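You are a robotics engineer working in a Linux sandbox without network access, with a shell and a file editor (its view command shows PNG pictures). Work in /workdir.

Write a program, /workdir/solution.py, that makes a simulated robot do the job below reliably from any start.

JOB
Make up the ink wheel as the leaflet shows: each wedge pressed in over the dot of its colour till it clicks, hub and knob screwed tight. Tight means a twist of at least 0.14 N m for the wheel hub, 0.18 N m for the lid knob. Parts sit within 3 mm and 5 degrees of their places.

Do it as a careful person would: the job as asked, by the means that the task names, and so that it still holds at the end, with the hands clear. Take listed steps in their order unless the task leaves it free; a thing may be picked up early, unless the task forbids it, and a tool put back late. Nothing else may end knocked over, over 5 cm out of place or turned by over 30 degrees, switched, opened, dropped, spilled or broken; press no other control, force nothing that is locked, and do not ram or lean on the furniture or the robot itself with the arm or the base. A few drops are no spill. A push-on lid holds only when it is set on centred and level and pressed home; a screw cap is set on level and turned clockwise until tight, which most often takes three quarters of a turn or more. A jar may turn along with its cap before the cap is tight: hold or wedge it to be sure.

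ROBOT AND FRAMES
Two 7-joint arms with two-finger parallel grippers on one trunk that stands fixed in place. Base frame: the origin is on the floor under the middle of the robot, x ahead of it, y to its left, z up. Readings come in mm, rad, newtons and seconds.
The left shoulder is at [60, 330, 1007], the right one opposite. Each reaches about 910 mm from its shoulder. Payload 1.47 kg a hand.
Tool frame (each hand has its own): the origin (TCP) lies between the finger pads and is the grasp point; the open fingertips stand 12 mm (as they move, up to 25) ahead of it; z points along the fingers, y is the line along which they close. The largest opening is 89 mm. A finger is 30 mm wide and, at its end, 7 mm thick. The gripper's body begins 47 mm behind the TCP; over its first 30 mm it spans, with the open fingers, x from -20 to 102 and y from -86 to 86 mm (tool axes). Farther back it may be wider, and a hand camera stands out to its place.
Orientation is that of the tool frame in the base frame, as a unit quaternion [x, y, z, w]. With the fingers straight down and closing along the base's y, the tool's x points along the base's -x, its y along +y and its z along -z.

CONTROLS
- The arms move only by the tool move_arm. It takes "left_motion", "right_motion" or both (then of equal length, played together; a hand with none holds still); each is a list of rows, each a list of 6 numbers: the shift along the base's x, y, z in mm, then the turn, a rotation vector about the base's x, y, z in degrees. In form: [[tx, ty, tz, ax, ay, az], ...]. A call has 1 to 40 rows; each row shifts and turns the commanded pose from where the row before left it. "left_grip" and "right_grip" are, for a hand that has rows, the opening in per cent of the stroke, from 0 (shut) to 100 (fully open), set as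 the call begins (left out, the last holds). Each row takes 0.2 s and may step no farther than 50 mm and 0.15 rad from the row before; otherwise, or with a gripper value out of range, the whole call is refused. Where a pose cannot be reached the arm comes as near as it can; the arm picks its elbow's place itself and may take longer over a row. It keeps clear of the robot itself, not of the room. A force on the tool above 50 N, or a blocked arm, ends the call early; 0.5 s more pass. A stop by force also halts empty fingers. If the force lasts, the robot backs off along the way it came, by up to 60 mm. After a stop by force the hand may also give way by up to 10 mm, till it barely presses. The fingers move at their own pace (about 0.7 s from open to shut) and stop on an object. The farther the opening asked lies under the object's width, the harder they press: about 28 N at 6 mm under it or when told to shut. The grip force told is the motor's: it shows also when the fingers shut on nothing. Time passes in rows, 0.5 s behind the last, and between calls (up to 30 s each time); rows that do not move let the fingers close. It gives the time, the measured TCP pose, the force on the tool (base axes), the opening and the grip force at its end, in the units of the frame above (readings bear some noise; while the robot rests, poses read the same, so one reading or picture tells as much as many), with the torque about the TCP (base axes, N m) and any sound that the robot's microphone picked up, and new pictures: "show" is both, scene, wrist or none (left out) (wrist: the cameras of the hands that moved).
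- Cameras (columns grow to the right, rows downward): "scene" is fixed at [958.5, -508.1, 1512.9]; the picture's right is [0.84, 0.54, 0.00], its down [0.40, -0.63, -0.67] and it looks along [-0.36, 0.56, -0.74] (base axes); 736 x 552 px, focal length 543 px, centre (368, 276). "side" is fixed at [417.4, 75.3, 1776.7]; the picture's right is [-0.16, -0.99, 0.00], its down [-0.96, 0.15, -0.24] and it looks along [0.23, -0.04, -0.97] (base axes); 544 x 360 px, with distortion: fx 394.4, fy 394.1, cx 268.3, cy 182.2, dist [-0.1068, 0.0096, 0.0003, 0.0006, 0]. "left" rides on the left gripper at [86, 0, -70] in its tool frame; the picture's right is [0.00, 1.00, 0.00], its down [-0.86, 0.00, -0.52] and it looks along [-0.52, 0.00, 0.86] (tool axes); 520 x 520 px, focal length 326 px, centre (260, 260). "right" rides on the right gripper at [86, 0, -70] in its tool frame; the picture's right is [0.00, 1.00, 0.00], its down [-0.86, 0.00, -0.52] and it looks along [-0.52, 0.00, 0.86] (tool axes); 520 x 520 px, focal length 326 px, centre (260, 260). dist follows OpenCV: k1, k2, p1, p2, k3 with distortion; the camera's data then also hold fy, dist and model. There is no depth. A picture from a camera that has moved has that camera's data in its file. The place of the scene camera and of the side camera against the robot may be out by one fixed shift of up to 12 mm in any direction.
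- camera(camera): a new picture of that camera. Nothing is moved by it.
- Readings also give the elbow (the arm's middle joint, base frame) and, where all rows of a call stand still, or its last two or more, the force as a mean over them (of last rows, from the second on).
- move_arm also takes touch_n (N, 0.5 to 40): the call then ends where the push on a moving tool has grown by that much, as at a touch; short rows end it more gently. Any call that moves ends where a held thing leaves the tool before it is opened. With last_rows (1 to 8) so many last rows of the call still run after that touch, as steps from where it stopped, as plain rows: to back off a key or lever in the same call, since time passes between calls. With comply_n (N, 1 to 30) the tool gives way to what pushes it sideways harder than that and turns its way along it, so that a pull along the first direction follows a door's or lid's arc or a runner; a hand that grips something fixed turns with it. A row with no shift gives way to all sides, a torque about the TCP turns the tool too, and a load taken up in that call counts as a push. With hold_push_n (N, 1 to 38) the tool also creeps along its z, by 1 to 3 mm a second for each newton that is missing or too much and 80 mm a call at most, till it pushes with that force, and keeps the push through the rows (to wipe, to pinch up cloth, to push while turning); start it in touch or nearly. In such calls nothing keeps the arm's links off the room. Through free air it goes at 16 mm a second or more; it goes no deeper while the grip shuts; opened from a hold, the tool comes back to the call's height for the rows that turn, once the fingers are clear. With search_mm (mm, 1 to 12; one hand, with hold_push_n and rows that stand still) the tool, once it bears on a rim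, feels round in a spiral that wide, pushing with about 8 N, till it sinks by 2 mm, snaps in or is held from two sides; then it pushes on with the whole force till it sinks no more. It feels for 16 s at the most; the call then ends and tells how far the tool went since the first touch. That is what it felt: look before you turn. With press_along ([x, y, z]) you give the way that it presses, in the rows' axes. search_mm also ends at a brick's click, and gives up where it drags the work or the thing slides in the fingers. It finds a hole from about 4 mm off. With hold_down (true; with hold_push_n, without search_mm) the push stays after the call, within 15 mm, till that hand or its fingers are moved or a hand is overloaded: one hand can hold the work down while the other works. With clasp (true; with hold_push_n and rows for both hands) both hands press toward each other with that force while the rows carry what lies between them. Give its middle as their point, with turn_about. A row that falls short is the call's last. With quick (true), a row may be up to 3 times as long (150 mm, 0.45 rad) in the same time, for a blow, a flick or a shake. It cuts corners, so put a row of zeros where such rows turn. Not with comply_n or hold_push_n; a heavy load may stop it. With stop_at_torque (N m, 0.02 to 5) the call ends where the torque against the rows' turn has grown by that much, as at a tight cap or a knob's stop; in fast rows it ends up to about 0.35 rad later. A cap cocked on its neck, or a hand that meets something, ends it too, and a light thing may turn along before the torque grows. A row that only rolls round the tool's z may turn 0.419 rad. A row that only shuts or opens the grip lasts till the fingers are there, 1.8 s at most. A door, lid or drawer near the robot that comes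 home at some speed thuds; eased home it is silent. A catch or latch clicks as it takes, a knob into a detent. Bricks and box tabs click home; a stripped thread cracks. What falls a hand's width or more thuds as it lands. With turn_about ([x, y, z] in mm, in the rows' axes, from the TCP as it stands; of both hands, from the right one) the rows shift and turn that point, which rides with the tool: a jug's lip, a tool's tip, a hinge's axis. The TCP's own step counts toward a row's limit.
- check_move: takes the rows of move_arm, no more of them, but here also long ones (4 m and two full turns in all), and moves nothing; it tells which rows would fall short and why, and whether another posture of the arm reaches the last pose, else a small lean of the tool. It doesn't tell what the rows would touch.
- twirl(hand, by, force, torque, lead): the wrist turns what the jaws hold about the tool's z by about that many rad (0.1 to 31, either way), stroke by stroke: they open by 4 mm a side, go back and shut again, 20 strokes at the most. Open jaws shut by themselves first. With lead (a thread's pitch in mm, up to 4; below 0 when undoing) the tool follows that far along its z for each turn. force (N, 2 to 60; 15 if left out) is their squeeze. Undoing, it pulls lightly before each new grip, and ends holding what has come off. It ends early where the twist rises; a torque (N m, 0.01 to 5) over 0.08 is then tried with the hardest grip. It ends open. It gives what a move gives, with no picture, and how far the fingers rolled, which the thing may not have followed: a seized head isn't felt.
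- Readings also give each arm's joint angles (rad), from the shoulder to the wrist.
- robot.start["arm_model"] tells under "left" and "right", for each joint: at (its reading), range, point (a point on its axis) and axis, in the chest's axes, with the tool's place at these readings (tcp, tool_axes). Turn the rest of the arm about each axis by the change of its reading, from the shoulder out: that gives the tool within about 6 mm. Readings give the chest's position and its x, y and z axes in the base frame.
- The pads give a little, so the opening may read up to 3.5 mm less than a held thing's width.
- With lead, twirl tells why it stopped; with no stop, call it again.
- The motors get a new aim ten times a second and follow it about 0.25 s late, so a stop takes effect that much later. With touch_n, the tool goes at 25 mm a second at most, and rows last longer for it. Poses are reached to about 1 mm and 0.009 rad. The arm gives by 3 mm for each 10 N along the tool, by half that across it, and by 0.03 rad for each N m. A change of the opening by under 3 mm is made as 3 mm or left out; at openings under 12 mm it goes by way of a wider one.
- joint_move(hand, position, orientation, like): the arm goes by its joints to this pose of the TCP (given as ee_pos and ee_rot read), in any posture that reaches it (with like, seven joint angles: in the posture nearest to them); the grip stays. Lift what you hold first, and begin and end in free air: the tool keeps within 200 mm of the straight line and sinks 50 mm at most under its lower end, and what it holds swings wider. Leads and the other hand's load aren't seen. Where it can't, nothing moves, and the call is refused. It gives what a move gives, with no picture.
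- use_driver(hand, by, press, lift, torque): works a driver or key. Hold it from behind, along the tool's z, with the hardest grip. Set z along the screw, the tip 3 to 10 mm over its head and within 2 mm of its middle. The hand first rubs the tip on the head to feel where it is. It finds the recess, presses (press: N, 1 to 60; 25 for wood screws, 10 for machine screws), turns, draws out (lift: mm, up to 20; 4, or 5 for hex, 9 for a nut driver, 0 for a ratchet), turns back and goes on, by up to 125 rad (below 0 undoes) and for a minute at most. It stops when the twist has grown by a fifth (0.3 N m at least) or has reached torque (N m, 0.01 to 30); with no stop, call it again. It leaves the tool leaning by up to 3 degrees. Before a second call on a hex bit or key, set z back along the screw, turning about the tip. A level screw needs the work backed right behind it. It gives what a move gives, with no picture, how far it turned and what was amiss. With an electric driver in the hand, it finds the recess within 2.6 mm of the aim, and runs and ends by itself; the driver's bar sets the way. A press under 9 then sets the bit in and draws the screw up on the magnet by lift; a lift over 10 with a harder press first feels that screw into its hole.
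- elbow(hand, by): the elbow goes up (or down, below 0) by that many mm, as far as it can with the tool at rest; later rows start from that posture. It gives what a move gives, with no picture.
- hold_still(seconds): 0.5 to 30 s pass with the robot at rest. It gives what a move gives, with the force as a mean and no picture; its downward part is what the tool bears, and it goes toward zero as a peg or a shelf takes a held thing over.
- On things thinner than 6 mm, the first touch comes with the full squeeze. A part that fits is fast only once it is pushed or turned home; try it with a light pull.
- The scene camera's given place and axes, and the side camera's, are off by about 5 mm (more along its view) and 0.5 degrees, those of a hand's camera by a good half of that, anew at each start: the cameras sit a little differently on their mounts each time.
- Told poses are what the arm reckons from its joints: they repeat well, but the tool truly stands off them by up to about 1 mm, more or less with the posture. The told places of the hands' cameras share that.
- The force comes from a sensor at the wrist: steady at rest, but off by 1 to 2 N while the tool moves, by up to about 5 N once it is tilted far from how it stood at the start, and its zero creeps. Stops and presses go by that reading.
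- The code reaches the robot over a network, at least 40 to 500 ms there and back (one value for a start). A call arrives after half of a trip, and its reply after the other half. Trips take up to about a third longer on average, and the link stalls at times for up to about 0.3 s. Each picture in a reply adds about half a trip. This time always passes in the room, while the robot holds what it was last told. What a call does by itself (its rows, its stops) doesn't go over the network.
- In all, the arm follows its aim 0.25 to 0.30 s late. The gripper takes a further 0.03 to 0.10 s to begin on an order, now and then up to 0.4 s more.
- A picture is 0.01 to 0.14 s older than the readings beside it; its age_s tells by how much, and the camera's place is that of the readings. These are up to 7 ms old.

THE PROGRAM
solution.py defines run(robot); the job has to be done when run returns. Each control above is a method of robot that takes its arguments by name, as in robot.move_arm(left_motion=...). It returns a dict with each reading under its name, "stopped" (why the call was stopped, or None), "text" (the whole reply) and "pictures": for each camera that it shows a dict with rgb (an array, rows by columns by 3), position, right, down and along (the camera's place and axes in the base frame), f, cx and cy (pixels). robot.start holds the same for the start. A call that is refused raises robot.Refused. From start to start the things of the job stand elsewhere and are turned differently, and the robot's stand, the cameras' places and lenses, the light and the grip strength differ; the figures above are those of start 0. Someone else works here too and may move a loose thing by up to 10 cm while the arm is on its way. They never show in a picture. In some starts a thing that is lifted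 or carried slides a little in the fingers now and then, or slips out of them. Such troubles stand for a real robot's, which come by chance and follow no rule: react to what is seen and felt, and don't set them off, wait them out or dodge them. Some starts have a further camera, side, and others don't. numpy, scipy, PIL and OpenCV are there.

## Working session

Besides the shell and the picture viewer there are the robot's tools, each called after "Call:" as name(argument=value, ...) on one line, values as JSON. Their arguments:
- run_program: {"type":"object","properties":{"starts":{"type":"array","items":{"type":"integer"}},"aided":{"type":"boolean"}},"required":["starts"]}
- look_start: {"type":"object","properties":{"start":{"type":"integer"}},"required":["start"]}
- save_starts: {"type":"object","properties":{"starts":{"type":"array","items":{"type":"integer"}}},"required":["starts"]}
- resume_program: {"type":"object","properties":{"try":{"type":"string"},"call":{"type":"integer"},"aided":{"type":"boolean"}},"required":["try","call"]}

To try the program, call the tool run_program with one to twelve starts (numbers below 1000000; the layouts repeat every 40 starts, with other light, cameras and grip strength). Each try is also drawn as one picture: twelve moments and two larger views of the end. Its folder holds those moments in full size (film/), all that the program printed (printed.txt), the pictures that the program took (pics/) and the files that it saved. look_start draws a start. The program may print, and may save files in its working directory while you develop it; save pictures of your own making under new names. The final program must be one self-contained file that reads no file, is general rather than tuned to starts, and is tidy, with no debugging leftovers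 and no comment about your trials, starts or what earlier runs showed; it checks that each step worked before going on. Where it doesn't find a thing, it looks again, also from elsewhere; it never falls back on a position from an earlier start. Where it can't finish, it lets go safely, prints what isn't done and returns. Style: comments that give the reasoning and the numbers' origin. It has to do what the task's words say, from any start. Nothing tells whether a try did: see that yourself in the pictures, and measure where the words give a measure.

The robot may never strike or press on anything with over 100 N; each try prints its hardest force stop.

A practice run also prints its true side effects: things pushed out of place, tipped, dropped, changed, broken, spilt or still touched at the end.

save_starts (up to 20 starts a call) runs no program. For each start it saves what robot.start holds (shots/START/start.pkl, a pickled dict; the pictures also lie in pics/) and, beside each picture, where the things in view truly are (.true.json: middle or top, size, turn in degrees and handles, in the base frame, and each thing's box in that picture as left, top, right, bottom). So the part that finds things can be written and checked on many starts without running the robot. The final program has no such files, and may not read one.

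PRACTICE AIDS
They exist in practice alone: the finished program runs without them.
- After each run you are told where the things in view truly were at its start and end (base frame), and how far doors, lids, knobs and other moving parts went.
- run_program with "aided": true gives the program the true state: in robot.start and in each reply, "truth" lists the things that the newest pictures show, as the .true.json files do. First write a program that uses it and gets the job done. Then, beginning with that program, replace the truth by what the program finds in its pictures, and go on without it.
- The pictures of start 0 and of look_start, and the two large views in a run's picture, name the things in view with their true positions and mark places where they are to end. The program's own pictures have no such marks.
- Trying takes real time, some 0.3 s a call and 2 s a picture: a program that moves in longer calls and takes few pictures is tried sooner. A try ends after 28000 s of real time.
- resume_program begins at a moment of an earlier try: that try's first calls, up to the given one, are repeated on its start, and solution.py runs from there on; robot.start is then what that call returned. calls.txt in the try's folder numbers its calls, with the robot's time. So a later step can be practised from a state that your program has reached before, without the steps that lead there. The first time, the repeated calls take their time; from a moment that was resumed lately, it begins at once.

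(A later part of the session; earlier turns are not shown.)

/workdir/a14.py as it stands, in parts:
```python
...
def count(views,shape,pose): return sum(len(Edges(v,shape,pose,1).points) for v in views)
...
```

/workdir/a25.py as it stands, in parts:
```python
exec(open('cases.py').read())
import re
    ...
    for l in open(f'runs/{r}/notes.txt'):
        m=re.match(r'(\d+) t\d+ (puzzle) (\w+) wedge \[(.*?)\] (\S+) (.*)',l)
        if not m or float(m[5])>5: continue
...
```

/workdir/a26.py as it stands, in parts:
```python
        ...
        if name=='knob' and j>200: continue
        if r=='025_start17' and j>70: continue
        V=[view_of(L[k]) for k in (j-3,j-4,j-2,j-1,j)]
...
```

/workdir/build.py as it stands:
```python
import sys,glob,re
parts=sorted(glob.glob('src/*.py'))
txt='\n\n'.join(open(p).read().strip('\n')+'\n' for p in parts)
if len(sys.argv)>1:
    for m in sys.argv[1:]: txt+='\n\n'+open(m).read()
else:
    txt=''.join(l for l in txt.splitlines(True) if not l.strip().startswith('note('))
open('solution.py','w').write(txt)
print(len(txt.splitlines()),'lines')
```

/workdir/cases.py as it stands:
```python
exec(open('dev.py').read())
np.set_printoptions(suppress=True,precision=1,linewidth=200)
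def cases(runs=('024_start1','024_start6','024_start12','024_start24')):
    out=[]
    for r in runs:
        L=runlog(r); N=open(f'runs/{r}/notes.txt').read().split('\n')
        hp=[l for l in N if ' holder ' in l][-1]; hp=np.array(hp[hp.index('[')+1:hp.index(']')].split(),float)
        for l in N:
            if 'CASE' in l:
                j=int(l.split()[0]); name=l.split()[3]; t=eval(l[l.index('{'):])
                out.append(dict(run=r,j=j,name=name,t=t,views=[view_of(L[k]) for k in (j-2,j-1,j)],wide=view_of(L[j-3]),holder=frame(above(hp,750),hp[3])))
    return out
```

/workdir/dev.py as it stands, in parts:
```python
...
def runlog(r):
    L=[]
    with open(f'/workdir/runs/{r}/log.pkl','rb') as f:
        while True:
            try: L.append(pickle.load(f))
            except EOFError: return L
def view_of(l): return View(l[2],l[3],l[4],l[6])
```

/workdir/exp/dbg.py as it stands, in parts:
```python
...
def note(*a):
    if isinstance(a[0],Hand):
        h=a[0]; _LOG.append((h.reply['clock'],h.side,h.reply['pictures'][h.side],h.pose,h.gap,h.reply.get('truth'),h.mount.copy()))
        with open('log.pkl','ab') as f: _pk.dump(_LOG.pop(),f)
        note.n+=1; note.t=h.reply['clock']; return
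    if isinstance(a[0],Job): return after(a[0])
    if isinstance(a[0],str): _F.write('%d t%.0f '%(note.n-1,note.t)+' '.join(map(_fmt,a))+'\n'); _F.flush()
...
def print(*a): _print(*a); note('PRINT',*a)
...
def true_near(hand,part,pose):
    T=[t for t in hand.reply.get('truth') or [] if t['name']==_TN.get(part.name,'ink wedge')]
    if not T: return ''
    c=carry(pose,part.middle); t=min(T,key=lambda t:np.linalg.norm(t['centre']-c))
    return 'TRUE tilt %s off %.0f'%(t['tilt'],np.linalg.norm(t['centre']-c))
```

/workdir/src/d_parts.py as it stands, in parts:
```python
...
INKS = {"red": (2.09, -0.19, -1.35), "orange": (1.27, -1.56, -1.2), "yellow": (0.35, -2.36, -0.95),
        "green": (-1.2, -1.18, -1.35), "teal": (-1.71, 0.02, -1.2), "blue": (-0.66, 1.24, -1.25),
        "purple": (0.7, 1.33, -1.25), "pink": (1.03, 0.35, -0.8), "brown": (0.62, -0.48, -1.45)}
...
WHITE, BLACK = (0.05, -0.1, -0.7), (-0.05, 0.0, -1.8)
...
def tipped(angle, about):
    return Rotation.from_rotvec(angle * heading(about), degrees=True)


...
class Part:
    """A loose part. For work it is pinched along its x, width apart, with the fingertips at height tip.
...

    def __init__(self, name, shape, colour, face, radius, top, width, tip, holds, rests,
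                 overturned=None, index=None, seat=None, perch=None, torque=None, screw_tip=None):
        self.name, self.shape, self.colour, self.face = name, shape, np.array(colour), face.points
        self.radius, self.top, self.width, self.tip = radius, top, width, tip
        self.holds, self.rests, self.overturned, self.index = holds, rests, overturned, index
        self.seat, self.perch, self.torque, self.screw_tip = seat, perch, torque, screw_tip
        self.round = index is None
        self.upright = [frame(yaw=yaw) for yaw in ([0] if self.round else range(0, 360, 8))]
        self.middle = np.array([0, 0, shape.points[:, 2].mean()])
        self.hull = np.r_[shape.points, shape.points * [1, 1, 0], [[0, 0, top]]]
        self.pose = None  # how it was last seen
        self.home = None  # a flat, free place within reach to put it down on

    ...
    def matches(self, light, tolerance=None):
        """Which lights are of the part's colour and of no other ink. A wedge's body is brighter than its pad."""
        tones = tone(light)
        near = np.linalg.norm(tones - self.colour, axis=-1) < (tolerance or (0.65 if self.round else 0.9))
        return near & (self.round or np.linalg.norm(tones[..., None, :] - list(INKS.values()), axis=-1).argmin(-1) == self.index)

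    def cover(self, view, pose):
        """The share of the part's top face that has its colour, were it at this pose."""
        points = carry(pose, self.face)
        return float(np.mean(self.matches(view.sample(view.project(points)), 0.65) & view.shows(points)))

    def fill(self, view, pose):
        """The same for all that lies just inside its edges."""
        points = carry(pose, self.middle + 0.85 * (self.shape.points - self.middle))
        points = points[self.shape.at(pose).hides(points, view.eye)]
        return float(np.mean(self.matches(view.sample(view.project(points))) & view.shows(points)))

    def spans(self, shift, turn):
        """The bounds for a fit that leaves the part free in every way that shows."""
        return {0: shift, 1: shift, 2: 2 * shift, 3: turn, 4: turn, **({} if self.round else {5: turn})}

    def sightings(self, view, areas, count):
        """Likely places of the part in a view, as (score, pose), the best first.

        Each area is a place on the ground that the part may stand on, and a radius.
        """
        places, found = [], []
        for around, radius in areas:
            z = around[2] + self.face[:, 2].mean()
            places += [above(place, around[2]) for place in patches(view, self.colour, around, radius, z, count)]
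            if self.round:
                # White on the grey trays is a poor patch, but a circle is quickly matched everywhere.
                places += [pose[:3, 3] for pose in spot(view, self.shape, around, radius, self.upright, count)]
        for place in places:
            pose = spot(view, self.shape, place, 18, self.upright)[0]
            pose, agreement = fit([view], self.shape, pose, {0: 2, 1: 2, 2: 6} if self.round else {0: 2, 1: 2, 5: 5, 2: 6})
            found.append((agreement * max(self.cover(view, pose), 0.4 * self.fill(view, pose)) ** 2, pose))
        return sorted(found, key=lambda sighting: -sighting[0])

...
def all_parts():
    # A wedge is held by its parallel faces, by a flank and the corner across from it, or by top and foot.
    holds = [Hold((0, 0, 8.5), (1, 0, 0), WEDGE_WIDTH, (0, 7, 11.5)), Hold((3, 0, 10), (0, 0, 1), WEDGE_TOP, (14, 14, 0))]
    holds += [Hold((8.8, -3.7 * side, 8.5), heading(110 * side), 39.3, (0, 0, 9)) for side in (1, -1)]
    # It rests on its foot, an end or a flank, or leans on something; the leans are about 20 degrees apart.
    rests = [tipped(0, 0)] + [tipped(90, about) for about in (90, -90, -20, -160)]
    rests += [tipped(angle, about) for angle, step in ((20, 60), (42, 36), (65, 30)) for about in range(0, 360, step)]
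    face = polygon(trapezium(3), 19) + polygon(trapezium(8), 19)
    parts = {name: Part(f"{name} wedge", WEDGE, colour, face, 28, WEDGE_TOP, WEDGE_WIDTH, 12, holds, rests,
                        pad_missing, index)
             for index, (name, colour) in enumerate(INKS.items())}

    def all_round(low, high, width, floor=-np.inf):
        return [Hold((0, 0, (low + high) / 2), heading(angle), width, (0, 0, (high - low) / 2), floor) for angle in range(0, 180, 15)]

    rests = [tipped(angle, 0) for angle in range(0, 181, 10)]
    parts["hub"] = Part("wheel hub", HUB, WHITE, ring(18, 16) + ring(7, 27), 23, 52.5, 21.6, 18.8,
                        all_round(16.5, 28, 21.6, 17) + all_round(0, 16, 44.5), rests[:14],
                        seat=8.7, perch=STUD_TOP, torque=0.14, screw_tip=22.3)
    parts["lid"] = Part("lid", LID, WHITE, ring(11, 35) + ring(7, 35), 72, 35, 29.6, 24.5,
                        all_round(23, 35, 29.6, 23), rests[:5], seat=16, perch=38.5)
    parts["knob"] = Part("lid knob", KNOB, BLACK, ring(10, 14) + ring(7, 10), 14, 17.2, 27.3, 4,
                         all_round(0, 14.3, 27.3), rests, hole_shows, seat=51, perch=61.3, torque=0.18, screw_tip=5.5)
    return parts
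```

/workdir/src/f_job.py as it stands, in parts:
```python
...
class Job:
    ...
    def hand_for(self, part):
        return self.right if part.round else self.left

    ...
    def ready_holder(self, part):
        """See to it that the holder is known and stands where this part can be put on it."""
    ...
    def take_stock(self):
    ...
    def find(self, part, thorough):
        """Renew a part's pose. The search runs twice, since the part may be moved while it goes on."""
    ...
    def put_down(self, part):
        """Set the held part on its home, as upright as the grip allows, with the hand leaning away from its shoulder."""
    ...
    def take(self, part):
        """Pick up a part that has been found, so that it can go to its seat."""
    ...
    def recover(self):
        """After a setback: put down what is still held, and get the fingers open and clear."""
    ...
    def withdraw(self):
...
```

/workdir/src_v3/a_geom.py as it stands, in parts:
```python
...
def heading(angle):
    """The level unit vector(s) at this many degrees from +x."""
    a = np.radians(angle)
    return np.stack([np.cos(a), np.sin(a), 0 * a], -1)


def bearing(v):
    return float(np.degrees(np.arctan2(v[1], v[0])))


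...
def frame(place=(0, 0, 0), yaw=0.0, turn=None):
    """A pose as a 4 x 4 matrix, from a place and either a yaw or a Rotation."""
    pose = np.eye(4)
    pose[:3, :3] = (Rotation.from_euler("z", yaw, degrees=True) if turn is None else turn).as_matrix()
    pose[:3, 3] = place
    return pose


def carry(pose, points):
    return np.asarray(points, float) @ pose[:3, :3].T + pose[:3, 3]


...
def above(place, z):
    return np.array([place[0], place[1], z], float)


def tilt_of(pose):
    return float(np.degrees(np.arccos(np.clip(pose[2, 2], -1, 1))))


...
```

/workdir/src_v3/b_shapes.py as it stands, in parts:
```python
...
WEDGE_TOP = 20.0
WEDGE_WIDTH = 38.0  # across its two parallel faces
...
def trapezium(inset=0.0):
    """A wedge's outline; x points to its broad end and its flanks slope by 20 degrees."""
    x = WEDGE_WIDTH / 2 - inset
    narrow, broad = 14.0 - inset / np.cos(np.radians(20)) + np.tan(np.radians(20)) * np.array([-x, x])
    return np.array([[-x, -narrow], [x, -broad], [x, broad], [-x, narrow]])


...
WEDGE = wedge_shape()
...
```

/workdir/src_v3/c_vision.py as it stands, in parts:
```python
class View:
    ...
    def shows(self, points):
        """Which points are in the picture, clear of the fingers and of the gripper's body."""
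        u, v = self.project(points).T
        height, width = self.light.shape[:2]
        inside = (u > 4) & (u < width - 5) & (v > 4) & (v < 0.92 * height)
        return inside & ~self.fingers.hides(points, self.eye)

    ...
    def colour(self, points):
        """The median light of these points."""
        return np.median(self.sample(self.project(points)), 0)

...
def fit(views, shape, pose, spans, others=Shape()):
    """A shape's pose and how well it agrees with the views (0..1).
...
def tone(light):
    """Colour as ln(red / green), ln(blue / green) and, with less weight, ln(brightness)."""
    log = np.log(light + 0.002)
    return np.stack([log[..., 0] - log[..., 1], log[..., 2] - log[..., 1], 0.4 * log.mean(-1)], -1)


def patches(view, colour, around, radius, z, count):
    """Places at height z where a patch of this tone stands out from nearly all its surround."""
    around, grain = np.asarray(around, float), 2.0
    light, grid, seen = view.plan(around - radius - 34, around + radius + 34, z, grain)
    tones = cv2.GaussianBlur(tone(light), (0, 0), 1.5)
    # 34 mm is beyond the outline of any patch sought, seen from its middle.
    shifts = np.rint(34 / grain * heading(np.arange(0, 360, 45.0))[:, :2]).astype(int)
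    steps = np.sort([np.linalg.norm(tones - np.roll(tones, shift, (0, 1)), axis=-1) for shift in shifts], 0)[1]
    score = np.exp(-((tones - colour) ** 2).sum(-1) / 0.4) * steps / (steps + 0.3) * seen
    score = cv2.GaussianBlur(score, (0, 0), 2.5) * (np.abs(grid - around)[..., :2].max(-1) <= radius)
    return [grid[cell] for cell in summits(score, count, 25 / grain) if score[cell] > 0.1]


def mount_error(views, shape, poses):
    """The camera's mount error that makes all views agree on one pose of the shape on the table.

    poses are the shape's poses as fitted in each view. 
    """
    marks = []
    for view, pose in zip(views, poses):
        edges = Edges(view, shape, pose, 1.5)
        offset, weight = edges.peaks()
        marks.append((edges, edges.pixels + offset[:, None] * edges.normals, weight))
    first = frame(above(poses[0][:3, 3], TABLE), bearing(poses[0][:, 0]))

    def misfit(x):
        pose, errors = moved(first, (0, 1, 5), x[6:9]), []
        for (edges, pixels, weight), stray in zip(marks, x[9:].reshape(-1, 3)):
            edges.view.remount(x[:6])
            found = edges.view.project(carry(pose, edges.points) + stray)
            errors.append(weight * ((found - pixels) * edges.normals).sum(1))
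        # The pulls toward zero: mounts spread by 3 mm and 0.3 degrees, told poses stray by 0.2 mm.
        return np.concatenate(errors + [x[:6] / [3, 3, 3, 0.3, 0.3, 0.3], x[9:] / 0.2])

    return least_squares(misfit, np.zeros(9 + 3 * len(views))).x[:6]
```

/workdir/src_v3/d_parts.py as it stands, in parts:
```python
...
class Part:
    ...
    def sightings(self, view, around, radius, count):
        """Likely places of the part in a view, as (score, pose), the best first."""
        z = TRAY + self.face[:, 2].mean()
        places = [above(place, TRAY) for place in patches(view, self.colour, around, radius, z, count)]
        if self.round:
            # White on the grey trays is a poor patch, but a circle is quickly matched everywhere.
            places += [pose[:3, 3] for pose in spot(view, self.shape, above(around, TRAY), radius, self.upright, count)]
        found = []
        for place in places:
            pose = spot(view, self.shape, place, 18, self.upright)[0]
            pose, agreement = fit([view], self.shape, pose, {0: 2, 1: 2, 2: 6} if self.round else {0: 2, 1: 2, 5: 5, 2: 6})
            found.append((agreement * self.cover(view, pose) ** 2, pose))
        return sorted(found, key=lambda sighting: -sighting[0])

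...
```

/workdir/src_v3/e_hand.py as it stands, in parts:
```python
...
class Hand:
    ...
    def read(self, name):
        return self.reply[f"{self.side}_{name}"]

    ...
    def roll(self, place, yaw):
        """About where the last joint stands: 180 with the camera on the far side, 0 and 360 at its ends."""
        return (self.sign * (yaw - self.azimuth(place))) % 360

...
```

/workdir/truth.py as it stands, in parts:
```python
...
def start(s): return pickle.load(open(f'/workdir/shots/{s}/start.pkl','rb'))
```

```bash
cd /workdir && cat > a27.py <<'E'
exec(open('cases.py').read())
import re
from collections import defaultdict
np.set_printoptions(suppress=True,precision=2,linewidth=250)
P=all_parts(); B=defaultdict(list); T=defaultdict(list)
def collect(name,V,pose,inv=False):
    c=trapezium()
    for v in V:
        (B if inv else T)[name].append(tone(v.colour(carry(pose,P[name].face))))
        if inv: print(name,'foot',B[name][-1],'ink',P[name].colour)
        for a,b in zip(c,np.roll(c,-1,0)):
            s=carry(np.linalg.inv(pose),v.eye)-[*(a+b)/2,10]
            pts=carry(pose,[[*p,z] for p in np.linspace(a,b,12)[2:-2] for z in (9,11,13)])
            if heading(bearing(b-a)-90)@s>0.25*np.linalg.norm(s) and v.shows(pts).all(): B[name].append(tone(v.colour(pts)))
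for r in ('025_start17','025_start1'):
    L=runlog(r)
    for l in open(f'runs/{r}/notes.txt'):
        m=re.match(r'(\d+) t\d+ (puzzle) (\w+) wedge \[(.*?)\] (\S+) (.*)',l)
        if not m or float(m[5])>5: continue
        j=int(m[1]); p=np.array(m[4].split(),float); pose=frame(p[:3],p[3])
        if r[-2:]=='17' and j>60: continue
        collect(m[3],[view_of(L[k]) for k in range(j-4,j+1)],pose,'180' in m[6])
for i,c in enumerate(cases()):
    if i==15 or c['name'] not in INKS or 20<c['t']['tilt']<160: continue
    name={0:'teal',19:'teal',29:'teal',24:'blue',31:'orange',21:'green'}.get(i,c['name']); part=P[name]; V=c['views']
    ctr=np.array(c['t']['centre'])
    S=part.sightings(V[0],[(above(ctr,755),45)],2)
    pose,a=fit(V,WEDGE,S[0][1],part.spans(2.5,8))
    if a>.4: collect(name,V,pose,c['t']['tilt']>150)
for n in INKS:
    print(n,P[n].colour)
    if T[n]: print('   top ',len(T[n]),*np.percentile(T[n],[10,50,90],axis=0))
    if B[n]: print('   body',len(B[n]),*np.percentile(B[n],[10,50,90],axis=0))
E
timeout 550 python3 a27.py
```

```text
teal foot [-1.92 -0.06 -0.75] ink [-1.71  0.02 -1.2 ]
teal foot [-2.67 -0.05 -0.81] ink [-1.71  0.02 -1.2 ]
teal foot [-2.53 -0.04 -1.15] ink [-1.71  0.02 -1.2 ]
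teal foot [-2.   -0.05 -0.82] ink [-1.71  0.02 -1.2 ]
teal foot [-2.3  -0.05 -0.87] ink [-1.71  0.02 -1.2 ]
teal foot [-2.62 -0.05 -0.83] ink [-1.71  0.02 -1.2 ]
teal foot [-1.71 -0.07 -0.91] ink [-1.71  0.02 -1.2 ]
teal foot [-1.8  -0.05 -0.66] ink [-1.71  0.02 -1.2 ]
teal foot [-1.87 -0.05 -0.69] ink [-1.71  0.02 -1.2 ]
teal foot [-2.67 -0.06 -0.91] ink [-1.71  0.02 -1.2 ]
pink foot [ 0.99  0.44 -0.51] ink [ 1.03  0.35 -0.8 ]
pink foot [ 0.95  0.43 -0.69] ink [ 1.03  0.35 -0.8 ]
pink foot [ 0.97  0.44 -0.53] ink [ 1.03  0.35 -0.8 ]
green foot [-1.73 -1.39 -1.11] ink [-1.2  -1.18 -1.35]
green foot [-1.78 -1.46 -1.1 ] ink [-1.2  -1.18 -1.35]
green foot [-1.68 -1.35 -1.28] ink [-1.2  -1.18 -1.35]
orange foot [ 1.38 -2.16 -0.94] ink [ 1.27 -1.56 -1.2 ]
orange foot [ 1.34 -1.8  -0.97] ink [ 1.27 -1.56 -1.2 ]
orange foot [ 1.34 -1.76 -1.09] ink [ 1.27 -1.56 -1.2 ]
brown foot [ 0.91 -0.71 -1.26] ink [ 0.62 -0.48 -1.45]
brown foot [ 0.81 -0.59 -1.42] ink [ 0.62 -0.48 -1.45]
brown foot [ 0.76 -0.54 -1.4 ] ink [ 0.62 -0.48 -1.45]
red [ 2.09 -0.19 -1.35]
   top  16 [ 1.79 -0.22 -1.39] [ 2.04 -0.18 -1.29] [ 2.15 -0.07 -1.22]
   body 7 [ 1.25 -0.47 -2.03] [ 2.4  -0.22 -1.75] [ 2.96 -0.13 -1.49]
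orange [ 1.27 -1.56 -1.2 ]
   top  6 [ 1.16 -1.65 -1.17] [ 1.21 -1.56 -1.14] [ 1.26 -1.47 -1.07]
   body 3 [ 1.34 -2.09 -1.06] [ 1.34 -1.8  -0.97] [ 1.37 -1.77 -0.94]
yellow [ 0.35 -2.36 -0.95]
   top  14 [ 0.25 -2.56 -1.05] [ 0.33 -2.41 -0.93] [ 0.37 -2.34 -0.83]
   body 3 [ 0.39 -3.83 -1.61] [ 0.41 -3.6  -1.33] [ 0.42 -2.92 -1.28]
green [-1.2  -1.18 -1.35]
   top  11 [-1.35 -1.27 -1.53] [-1.32 -1.24 -1.38] [-1.22 -1.11 -1.33]
   body 6 [-1.75 -1.45 -1.66] [-1.65 -1.37 -1.4 ] [-1.12 -0.99 -1.1 ]
teal [-1.71  0.02 -1.2 ]
   top  17 [-1.93  0.02 -1.39] [-1.86  0.03 -1.25] [-1.62  0.11 -1.13]
   body 24 [-2.61 -0.08 -1.82] [-1.94 -0.05 -1.3 ] [-1.45  0.3  -0.77]
blue [-0.66  1.24 -1.25]
purple [ 0.7   1.33 -1.25]
   top  13 [ 0.52  1.21 -1.24] [ 0.59  1.34 -1.13] [ 0.65  1.48 -1.07]
   body 8 [ 0.25  0.85 -1.49] [ 0.43  1.11 -1.25] [ 0.8   1.64 -1.1 ]
pink [ 1.03  0.35 -0.8 ]
   body 4 [ 0.96  0.41 -0.68] [ 0.98  0.43 -0.6 ] [ 1.03  0.44 -0.51]
brown [ 0.62 -0.48 -1.45]
   top  3 [ 0.61 -0.52 -1.46] [ 0.61 -0.52 -1.44] [ 0.64 -0.5  -1.43]
   body 3 [ 0.77 -0.68 -1.42] [ 0.81 -0.59 -1.4 ] [ 0.89 -0.55 -1.29]
```

```bash
cd /workdir && python3 - <<'E'
def sub(f,a,b,n=1):
    s=open(f).read(); assert s.count(a)>=1,(f,a); assert n!=1 or s.count(a)==1,(f,a,s.count(a)); open(f,'w').write(s.replace(a,b))
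d='src/d_parts.py'; c='src/c_vision.py'
sub(d,'max(self.cover(view, pose), 0.4 * self.fill(view, pose)) ** 2','self.cover(view, pose) ** 2')
sub(d,'def __init__(self, name, shape, colour, face','def __init__(self, name, shape, colours, face')
sub(d,'self.name, self.shape, self.colour, self.face = name, shape, np.array(colour), face.points','self.name, self.shape, self.colours, self.face = name, shape, colours, face.points')
sub(d,'''        """Which lights are of the part's colour and of no other ink. A wedge's body is brighter than its pad."""
        tones = tone(light)
        near = np.linalg.norm(tones - self.colour, axis=-1) < (tolerance or (0.65 if self.round else 0.9))
        return near & (self.round or np.linalg.norm(tones[..., None, :] - list(INKS.values()), axis=-1).argmin(-1) == self.index)
''','''        """Which lights are of the part's colours and of no other ink."""
        tones = tone(light)
        near = unlikeness(tones, self.colours).min(-1) < (tolerance or (0.65 if self.round else 0.9))
        return near & (self.round or unlikeness(tones, list(INKS.values())).argmin(-1) == self.index)
''')
sub(d,'patches(view, self.colour, around','patches(view, self.colours, around')
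sub(d,'''    parts = {name: Part(f"{name} wedge", WEDGE, colour, face, 28, WEDGE_TOP, WEDGE_WIDTH, 12, holds, rests,
                        pad_missing, index)
             for index, (name, colour) in enumerate(INKS.items())}
''','''    parts = {}
    for index, (name, pad) in enumerate(INKS.items()):
        # The body is of a purer and brighter colour than the pad.
        body = np.multiply(pad, [1.3, 1.3, 1]) + [0, 0, 0.2]
        parts[name] = Part(f"{name} wedge", WEDGE, [pad, body], face, 28, WEDGE_TOP, WEDGE_WIDTH, 12, holds, rests,
                           pad_missing, index)
''')
sub(d,'HUB, WHITE,','HUB, [WHITE],'); sub(d,'LID, WHITE,','LID, [WHITE],'); sub(d,'KNOB, BLACK,','KNOB, [BLACK],')
sub(c,'''def patches(view, colour, around, radius, z, count):
    """Places at height z where a patch of this tone stands''','''def unlikeness(tones, colours):
    """How far each tone is from each of some colours, along a new last axis."""
    return np.linalg.norm(tones[..., None, :] - colours, axis=-1)


def patches(view, colours, around, radius, z, count):
    """Places at height z where a patch of one of these tones stands''')
sub(c,'np.exp(-((tones - colour) ** 2).sum(-1) / 0.4)','np.exp(-unlikeness(tones, colours).min(-1) ** 2 / 0.4)')
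sub(c,'''as fitted in each view. 
''','''as fitted in each view.
''')
E
cat > a28.py <<'E'
exec(open('dev.py').read())
np.set_printoptions(suppress=True,precision=2,linewidth=250)
P=all_parts()
for r in sorted(glob.glob('runs/02[135]_start*')):
    r=r[5:]; L=runlog(r)
    l=[l for l in L if l[1]=='left'][0]; v=view_of(l); out=''
    for n in INKS:
        p=P[n]; S=p.sightings(v,[(np.array([630,270,755.]),250)],2)
        keep=p.colours; p.colours=keep[:1]; S0=p.sightings(v,[(np.array([630,270,755.]),250)],2); p.colours=keep
        f=lambda S:'%.2f/%.2f'%(S[0][0] if S else 0,S[1][0] if len(S)>1 else 0)
        out+=' %s %s%s'%(n[:3],f(S),'' if f(S)==f(S0) else '(%s)'%f(S0))
    print(r[4:],out)
E
timeout 550 python3 a28.py
```

```text
start0  red 0.67/0.67 ora 0.64/0.64 yel 0.58/0.31 gre 0.63/0.62 tea 0.59/0.50 blu 0.62/0.02 pur 0.44/0.26 pin 0.64/0.02 bro 0.41/0.01
start1  red 0.72/0.71 ora 0.52/0.52 yel 0.53/0.26 gre 0.47/0.46 tea 0.48/0.48 blu 0.59/0.59 pur 0.65/0.00 pin 0.58/0.58 bro 0.63/0.24
start12  red 0.77/0.77 ora 0.74/0.74 yel 0.72/0.69 gre 0.55/0.55 tea 0.60/0.60 blu 0.47/0.47 pur 0.64/0.02 pin 0.19/0.01 bro 0.62/0.03
start24  red 0.18/0.01 ora 0.55/0.00 yel 0.72/0.00 gre 0.53/0.29 tea 0.67/0.61 blu 0.64/0.32 pur 0.65/0.00 pin 0.02/0.00 bro 0.58/0.20
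start11  red 0.59/0.59 ora 0.63/0.33 yel 0.59/0.17 gre 0.58/0.39(0.57/0.39) tea 0.53/0.53 blu 0.51/0.10 pur 0.68/0.68 pin 0.59/0.58 bro 0.57/0.32
start17  red 0.68/0.68 ora 0.71/0.71 yel 0.69/0.66(0.67/0.64) gre 0.66/0.66 tea 0.66/0.66 blu 0.59/0.50 pur 0.59/0.03 pin 0.66/0.33 bro 0.71/0.36
start27  red 0.62/0.62 ora 0.62/0.62 yel 0.70/0.49 gre 0.67/0.64 tea 0.66/0.66 blu 0.63/0.63 pur 0.54/0.00 pin 0.65/0.46 bro 0.55/0.27
start29  red 0.61/0.61 ora 0.67/0.03 yel 0.64/0.00 gre 0.49/0.49 tea 0.60/0.59 blu 0.65/0.64 pur 0.49/0.08 pin 0.53/0.28 bro 0.50/0.29
start3  red 0.73/0.73 ora 0.58/0.56 yel 0.63/0.42 gre 0.62/0.61 tea 0.55/0.52 blu 0.61/0.61 pur 0.68/0.67 pin 0.62/0.62 bro 0.54/0.21
start32  red 0.76/0.76 ora 0.72/0.72(0.68/0.67) yel 0.60/0.17 gre 0.72/0.71 tea 0.60/0.41 blu 0.71/0.70 pur 0.71/0.71 pin 0.66/0.66 bro 0.67/0.24(0.67/0.00)
start1  red 0.72/0.72 ora 0.52/0.51 yel 0.52/0.52 gre 0.44/0.44 tea 0.48/0.47 blu 0.61/0.61 pur 0.62/0.00 pin 0.58/0.58 bro 0.64/0.21
start17  red 0.69/0.69 ora 0.71/0.71 yel 0.67/0.61 gre 0.69/0.46 tea 0.62/0.62 blu 0.60/0.60 pur 0.59/0.02 pin 0.68/0.34 bro 0.71/0.35
```

```bash
cd /workdir && cat > exp/e11.py <<'E'
_inspect=Job.inspect; FLIP=[False]
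def _insp(job,part,place,radius,thorough):
    pose=_inspect(job,part,place,radius,thorough or FLIP[0])
    if pose is not None and FLIP[0]:
        T=frame([0,0,part.top/2],turn=tipped(180,0))@frame([0,0,-part.top/2])
        pose=pose@T
        if tilt_of(pose)<10: raise StopIteration
    return pose
Job.inspect=_insp
def run(robot):
    job=Job(robot); job.take_stock(); job.ready_holder(job.parts['yellow'])
    rng=np.random.default_rng(int(robot.start['left_ee_pos'][0]*10))
    for name in list(rng.permutation(list(INKS))[:3])+['knob']:
        part=job.parts[name]
        for FLIP[0] in (True,False):
            job.misgrips=[]
            note('=====',name,'flip',FLIP[0])
            for job.tries in range(3):
                try:
                    job.recover(); job.find(part,True); job.take(part); job.put_down(part)
                    print(name,'upright',true_near(job.hand_for(part),part,part.pose)); break
                except StopIteration:
                    print(name,'inverted',true_near(job.hand_for(part),part,part.pose)); break
                except (Setback,Stuck) as e: print(name,e)
    job.withdraw()
E
python3 build.py exp/dbg.py exp/e11.py
```

```text
1622 lines
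```

Call:
run_program(starts=[6,12,24], aided=true)

```text
start 6: the program ran to its end; ended at 4447 s after 1547 calls; force stops 0; side effects: ink red on the floor; picture: runs/026_start6/film.png
truly, at the start (base frame, mm): round pad holder middle [638.0, -8.0, 759.0], turned 85.0 degrees; ink wedge middle [568.0, 319.0, 765.0], turned -103.0 degrees; ink wedge middle [653.0, 273.0, 765.0], turned -58.0 degrees; ink wedge middle [551.0, 196.0, 765.0], turned -13.0 degrees; ink wedge middle [670.0, 393.0, 765.0], turned 17.0 degrees; ink wedge middle [634.0, 157.0, 765.0], turned 62.0 degrees; ink wedge middle [555.0, 262.0, 765.0], turned -73.0 degrees; ink wedge middle [649.0, 335.0, 765.0], turned -43.0 degrees; ink wedge middle [553.0, 398.0, 765.0], turned -80.0 degrees; ink wedge middle [631.0, 213.0, 765.0], turned 47.0 degrees; wheel lid middle [579.0, -327.0, 773.0], turned 164.0 degrees; wheel hub middle [629.0, -180.0, 781.0], turned -93.0 degrees; lid knob middle [550.0, -194.0, 764.0], turned -82.0 degrees; ink wedge tray middle [606.0, 286.0, 755.0], turned -98.0 degrees; lid tray middle [602.0, -295.0, 755.0], turned -91.0 degrees
truly, at the end (base frame, mm): round pad holder middle [638.0, -8.0, 759.0], turned 85.0 degrees; ink wedge middle [584.0, 834.0, 10.0], turned -106.0 degrees; ink wedge middle [694.0, 500.0, 760.0], turned 140.0 degrees; ink wedge middle [535.0, 182.0, 765.0], turned 180.0 degrees; ink wedge middle [670.0, 393.0, 765.0], turned 17.0 degrees; ink wedge middle [634.0, 157.0, 765.0], turned 62.0 degrees; ink wedge middle [547.0, 291.0, 765.0], turned -73.0 degrees; ink wedge middle [649.0, 335.0, 765.0], turned -43.0 degrees; ink wedge middle [552.0, 397.0, 765.0], turned -80.0 degrees; ink wedge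 middle [631.0, 213.0, 765.0], turned 47.0 degrees; wheel lid middle [573.0, -309.0, 773.0], turned 167.0 degrees; wheel hub middle [629.0, -179.0, 781.0], turned -93.0 degrees; lid knob middle [530.0, -229.0, 764.0], turned 13.0 degrees; lid tray middle [601.0, -294.0, 755.0], turned -92.0 degrees; ink wedge tray middle [606.0, 286.0, 755.0], turned -98.0 degrees; rocker blotter middle [780.0, -415.0, 778.0], turned -84.0 degrees
orange it would not lie flat
orange inverted TRUE tilt 180 off 17
orange upright TRUE tilt 0 off 7
yellow inverted TRUE tilt 180 off 12
yellow upright TRUE tilt 0 off 4
red it would not lie flat
red it slipped out of the fingers
red it slipped out of the fingers
red the red wedge is not to be seen
red the red wedge is not to be seen
red the red wedge is not to be seen
knob it slipped out of the fingers
knob the fingers landed on something
knob inverted TRUE tilt 180 off 10
knob the fingers landed on something
knob the fingers landed on something
knob the fingers landed on something

start 12: the program ran to its end; ended at 2733 s after 1077 calls; force stops 0; side effects: none; picture: runs/026_start12/film.png
truly, at the start (base frame, mm): round pad holder middle [633.0, -32.0, 759.0], turned -74.0 degrees; ink wedge middle [481.0, 300.0, 765.0], turned -95.0 degrees; ink wedge middle [572.0, 267.0, 765.0], turned -50.0 degrees; ink wedge middle [483.0, 175.0, 765.0], turned -5.0 degrees; ink wedge middle [571.0, 388.0, 765.0], turned 25.0 degrees; ink wedge middle [570.0, 150.0, 765.0], turned 70.0 degrees; ink wedge middle [477.0, 241.0, 765.0], turned -65.0 degrees; ink wedge middle [559.0, 327.0, 765.0], turned -35.0 degrees; ink wedge middle [492.0, 401.0, 765.0], turned -85.0 degrees; ink wedge middle [559.0, 204.0, 765.0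], turned 55.0 degrees; wheel lid middle [534.0, -405.0, 773.0], turned 179.0 degrees; wheel hub middle [608.0, -214.0, 781.0], turned -48.0 degrees; lid knob middle [520.0, -264.0, 764.0], turned 62.0 degrees; ink wedge tray middle [524.0, 272.0, 755.0], turned -90.0 degrees; lid tray middle [561.0, -346.0, 755.0], turned -94.0 degrees; ink wheel leaflet middle [880.0, -45.0, 943.0], turned -90.0 degrees
truly, at the end (base frame, mm): round pad holder middle [634.0, -34.0, 759.0], turned 98.0 degrees; ink wedge middle [481.0, 300.0, 765.0], turned -95.0 degrees; ink wedge middle [572.0, 267.0, 765.0], turned -50.0 degrees; ink wedge middle [468.0, 39.0, 760.0], turned 160.0 degrees; ink wedge middle [571.0, 388.0, 765.0], turned 25.0 degrees; ink wedge middle [506.0, -87.0, 760.0], turned 30.0 degrees; ink wedge middle [497.0, 155.0, 765.0], turned 90.0 degrees; ink wedge middle [559.0, 327.0, 765.0], turned -35.0 degrees; ink wedge middle [492.0, 401.0, 765.0], turned -85.0 degrees; ink wedge middle [559.0, 204.0, 765.0], turned 55.0 degrees; wheel lid middle [534.0, -406.0, 773.0], turned 179.0 degrees; wheel hub middle [609.0, -213.0, 781.0], turned -47.0 degrees; lid knob middle [524.0, -251.0, 764.0], turned 175.0 degrees; lid tray middle [561.0, -346.0, 755.0], turned -94.0 degrees; ink wedge tray middle [524.0, 272.0, 755.0], turned -90.0 degrees; rocker blotter middle [730.0, -465.0, 778.0], turned -84.0 degrees
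yellow inverted TRUE tilt 180 off 16
yellow upright TRUE tilt 0 off 4
teal inverted TRUE tilt 180 off 19
teal upright TRUE tilt 0 off 7
blue inverted TRUE tilt 180 off 11
blue the arm does not get there
blue upright TRUE tilt 0 off 7
knob inverted TRUE tilt 180 off 14
knob the hand came down on something
knob it would not lie flat
knob upright TRUE tilt 0 off 3

start 24: the program ran to its end; ended at 4237 s after 1570 calls; force stops 0; side effects: ink orange on the floor; ink pink on the floor; picture: runs/026_start24/film.png
truly, at the start (base frame, mm): round pad holder middle [551.0, 76.0, 759.0], turned -100.0 degrees; ink wedge middle [483.0, 404.0, 765.0], turned 9.0 degrees; ink wedge middle [611.0, 378.0, 765.0], turned -38.0 degrees; ink wedge middle [541.0, 238.0, 765.0], turned 12.0 degrees; ink wedge middle [585.0, 496.0, 765.0], turned 37.0 degrees; ink wedge middle [633.0, 262.0, 765.0], turned 82.0 degrees; ink wedge middle [522.0, 333.0, 765.0], turned -53.0 degrees; ink wedge middle [586.0, 434.0, 765.0], turned -23.0 degrees; ink wedge middle [487.0, 492.0, 765.0], turned -15.0 degrees; ink wedge middle [610.0, 314.0, 765.0], turned 67.0 degrees; wheel lid middle [555.0, -303.0, 773.0], turned 37.0 degrees; wheel hub middle [564.0, -104.0, 781.0], turned -170.0 degrees; lid knob middle [464.0, -117.0, 764.0], turned -105.0 degrees; ink wedge tray middle [562.0, 373.0, 755.0], turned -78.0 degrees; lid tray middle [537.0, -235.0, 755.0], turned -96.0 degrees; invoice middle [805.0, -175.0, 750.0], its own corners [[696.0, -107.0, 750.0], [704.0, -255.0, 750.0], [914.0, -244.0, 750.0], [906.0, -96.0, 750.0]], 100% lying open
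truly, at the end (base frame, mm): round pad holder middle [551.0, 76.0, 759.0], turned -100.0 degrees; ink wedge middle [483.0, 404.0, 765.0], turned 9.0 degrees; ink wedge middle [371.0, 1044.0, 10.0], turned 81.0 degrees; ink wedge middle [541.0, 238.0, 765.0], turned 12.0 degrees; ink wedge middle [578.0, 493.0, 765.0], turned 38.0 degrees; ink wedge middle [670.0, 22.0, 760.0], turned -141.0 degrees; ink wedge middle [522.0, 333.0, 765.0], turned -53.0 degrees; ink wedge middle [586.0, 434.0, 765.0], turned -23.0 degrees; ink wedge middle [193.0, 1020.0, 10.0], turned 82.0 degrees; ink wedge middle [610.0, 314.0, 765.0], turned 67.0 degrees; wheel lid middle [555.0, -303.0, 773.0], turned 37.0 degrees; wheel hub middle [564.0, -104.0, 781.0], turned -170.0 degrees; lid knob middle [505.0, -137.0, 764.0], turned -93.0 degrees; ink wedge tray middle [562.0, 373.0, 755.0], turned -78.0 degrees; lid tray middle [537.0, -235.0, 755.0], turned -96.0 degrees; rocker blotter middle [730.0, -365.0, 778.0], turned -84.0 degrees
truly, parts that move: red ink pad lid turns from 0 (shut) to 125 (open) degrees: -0 at the start, -0 to -0 on the way, -0 at the end
orange inverted TRUE tilt 180 off 16
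orange the orange wedge is not to be seen
orange the orange wedge is not to be seen
orange the orange wedge is not to be seen
pink it would not lie flat
pink it would not lie flat
pink inverted TRUE tilt 180 off 11
pink the pink wedge is not to be seen
pink the pink wedge is not to be seen
pink the pink wedge is not to be seen
teal inverted TRUE tilt 180 off 16
teal upright TRUE tilt 0 off 7
knob inverted TRUE tilt 180 off 7
knob upright TRUE tilt 0 off 3
```

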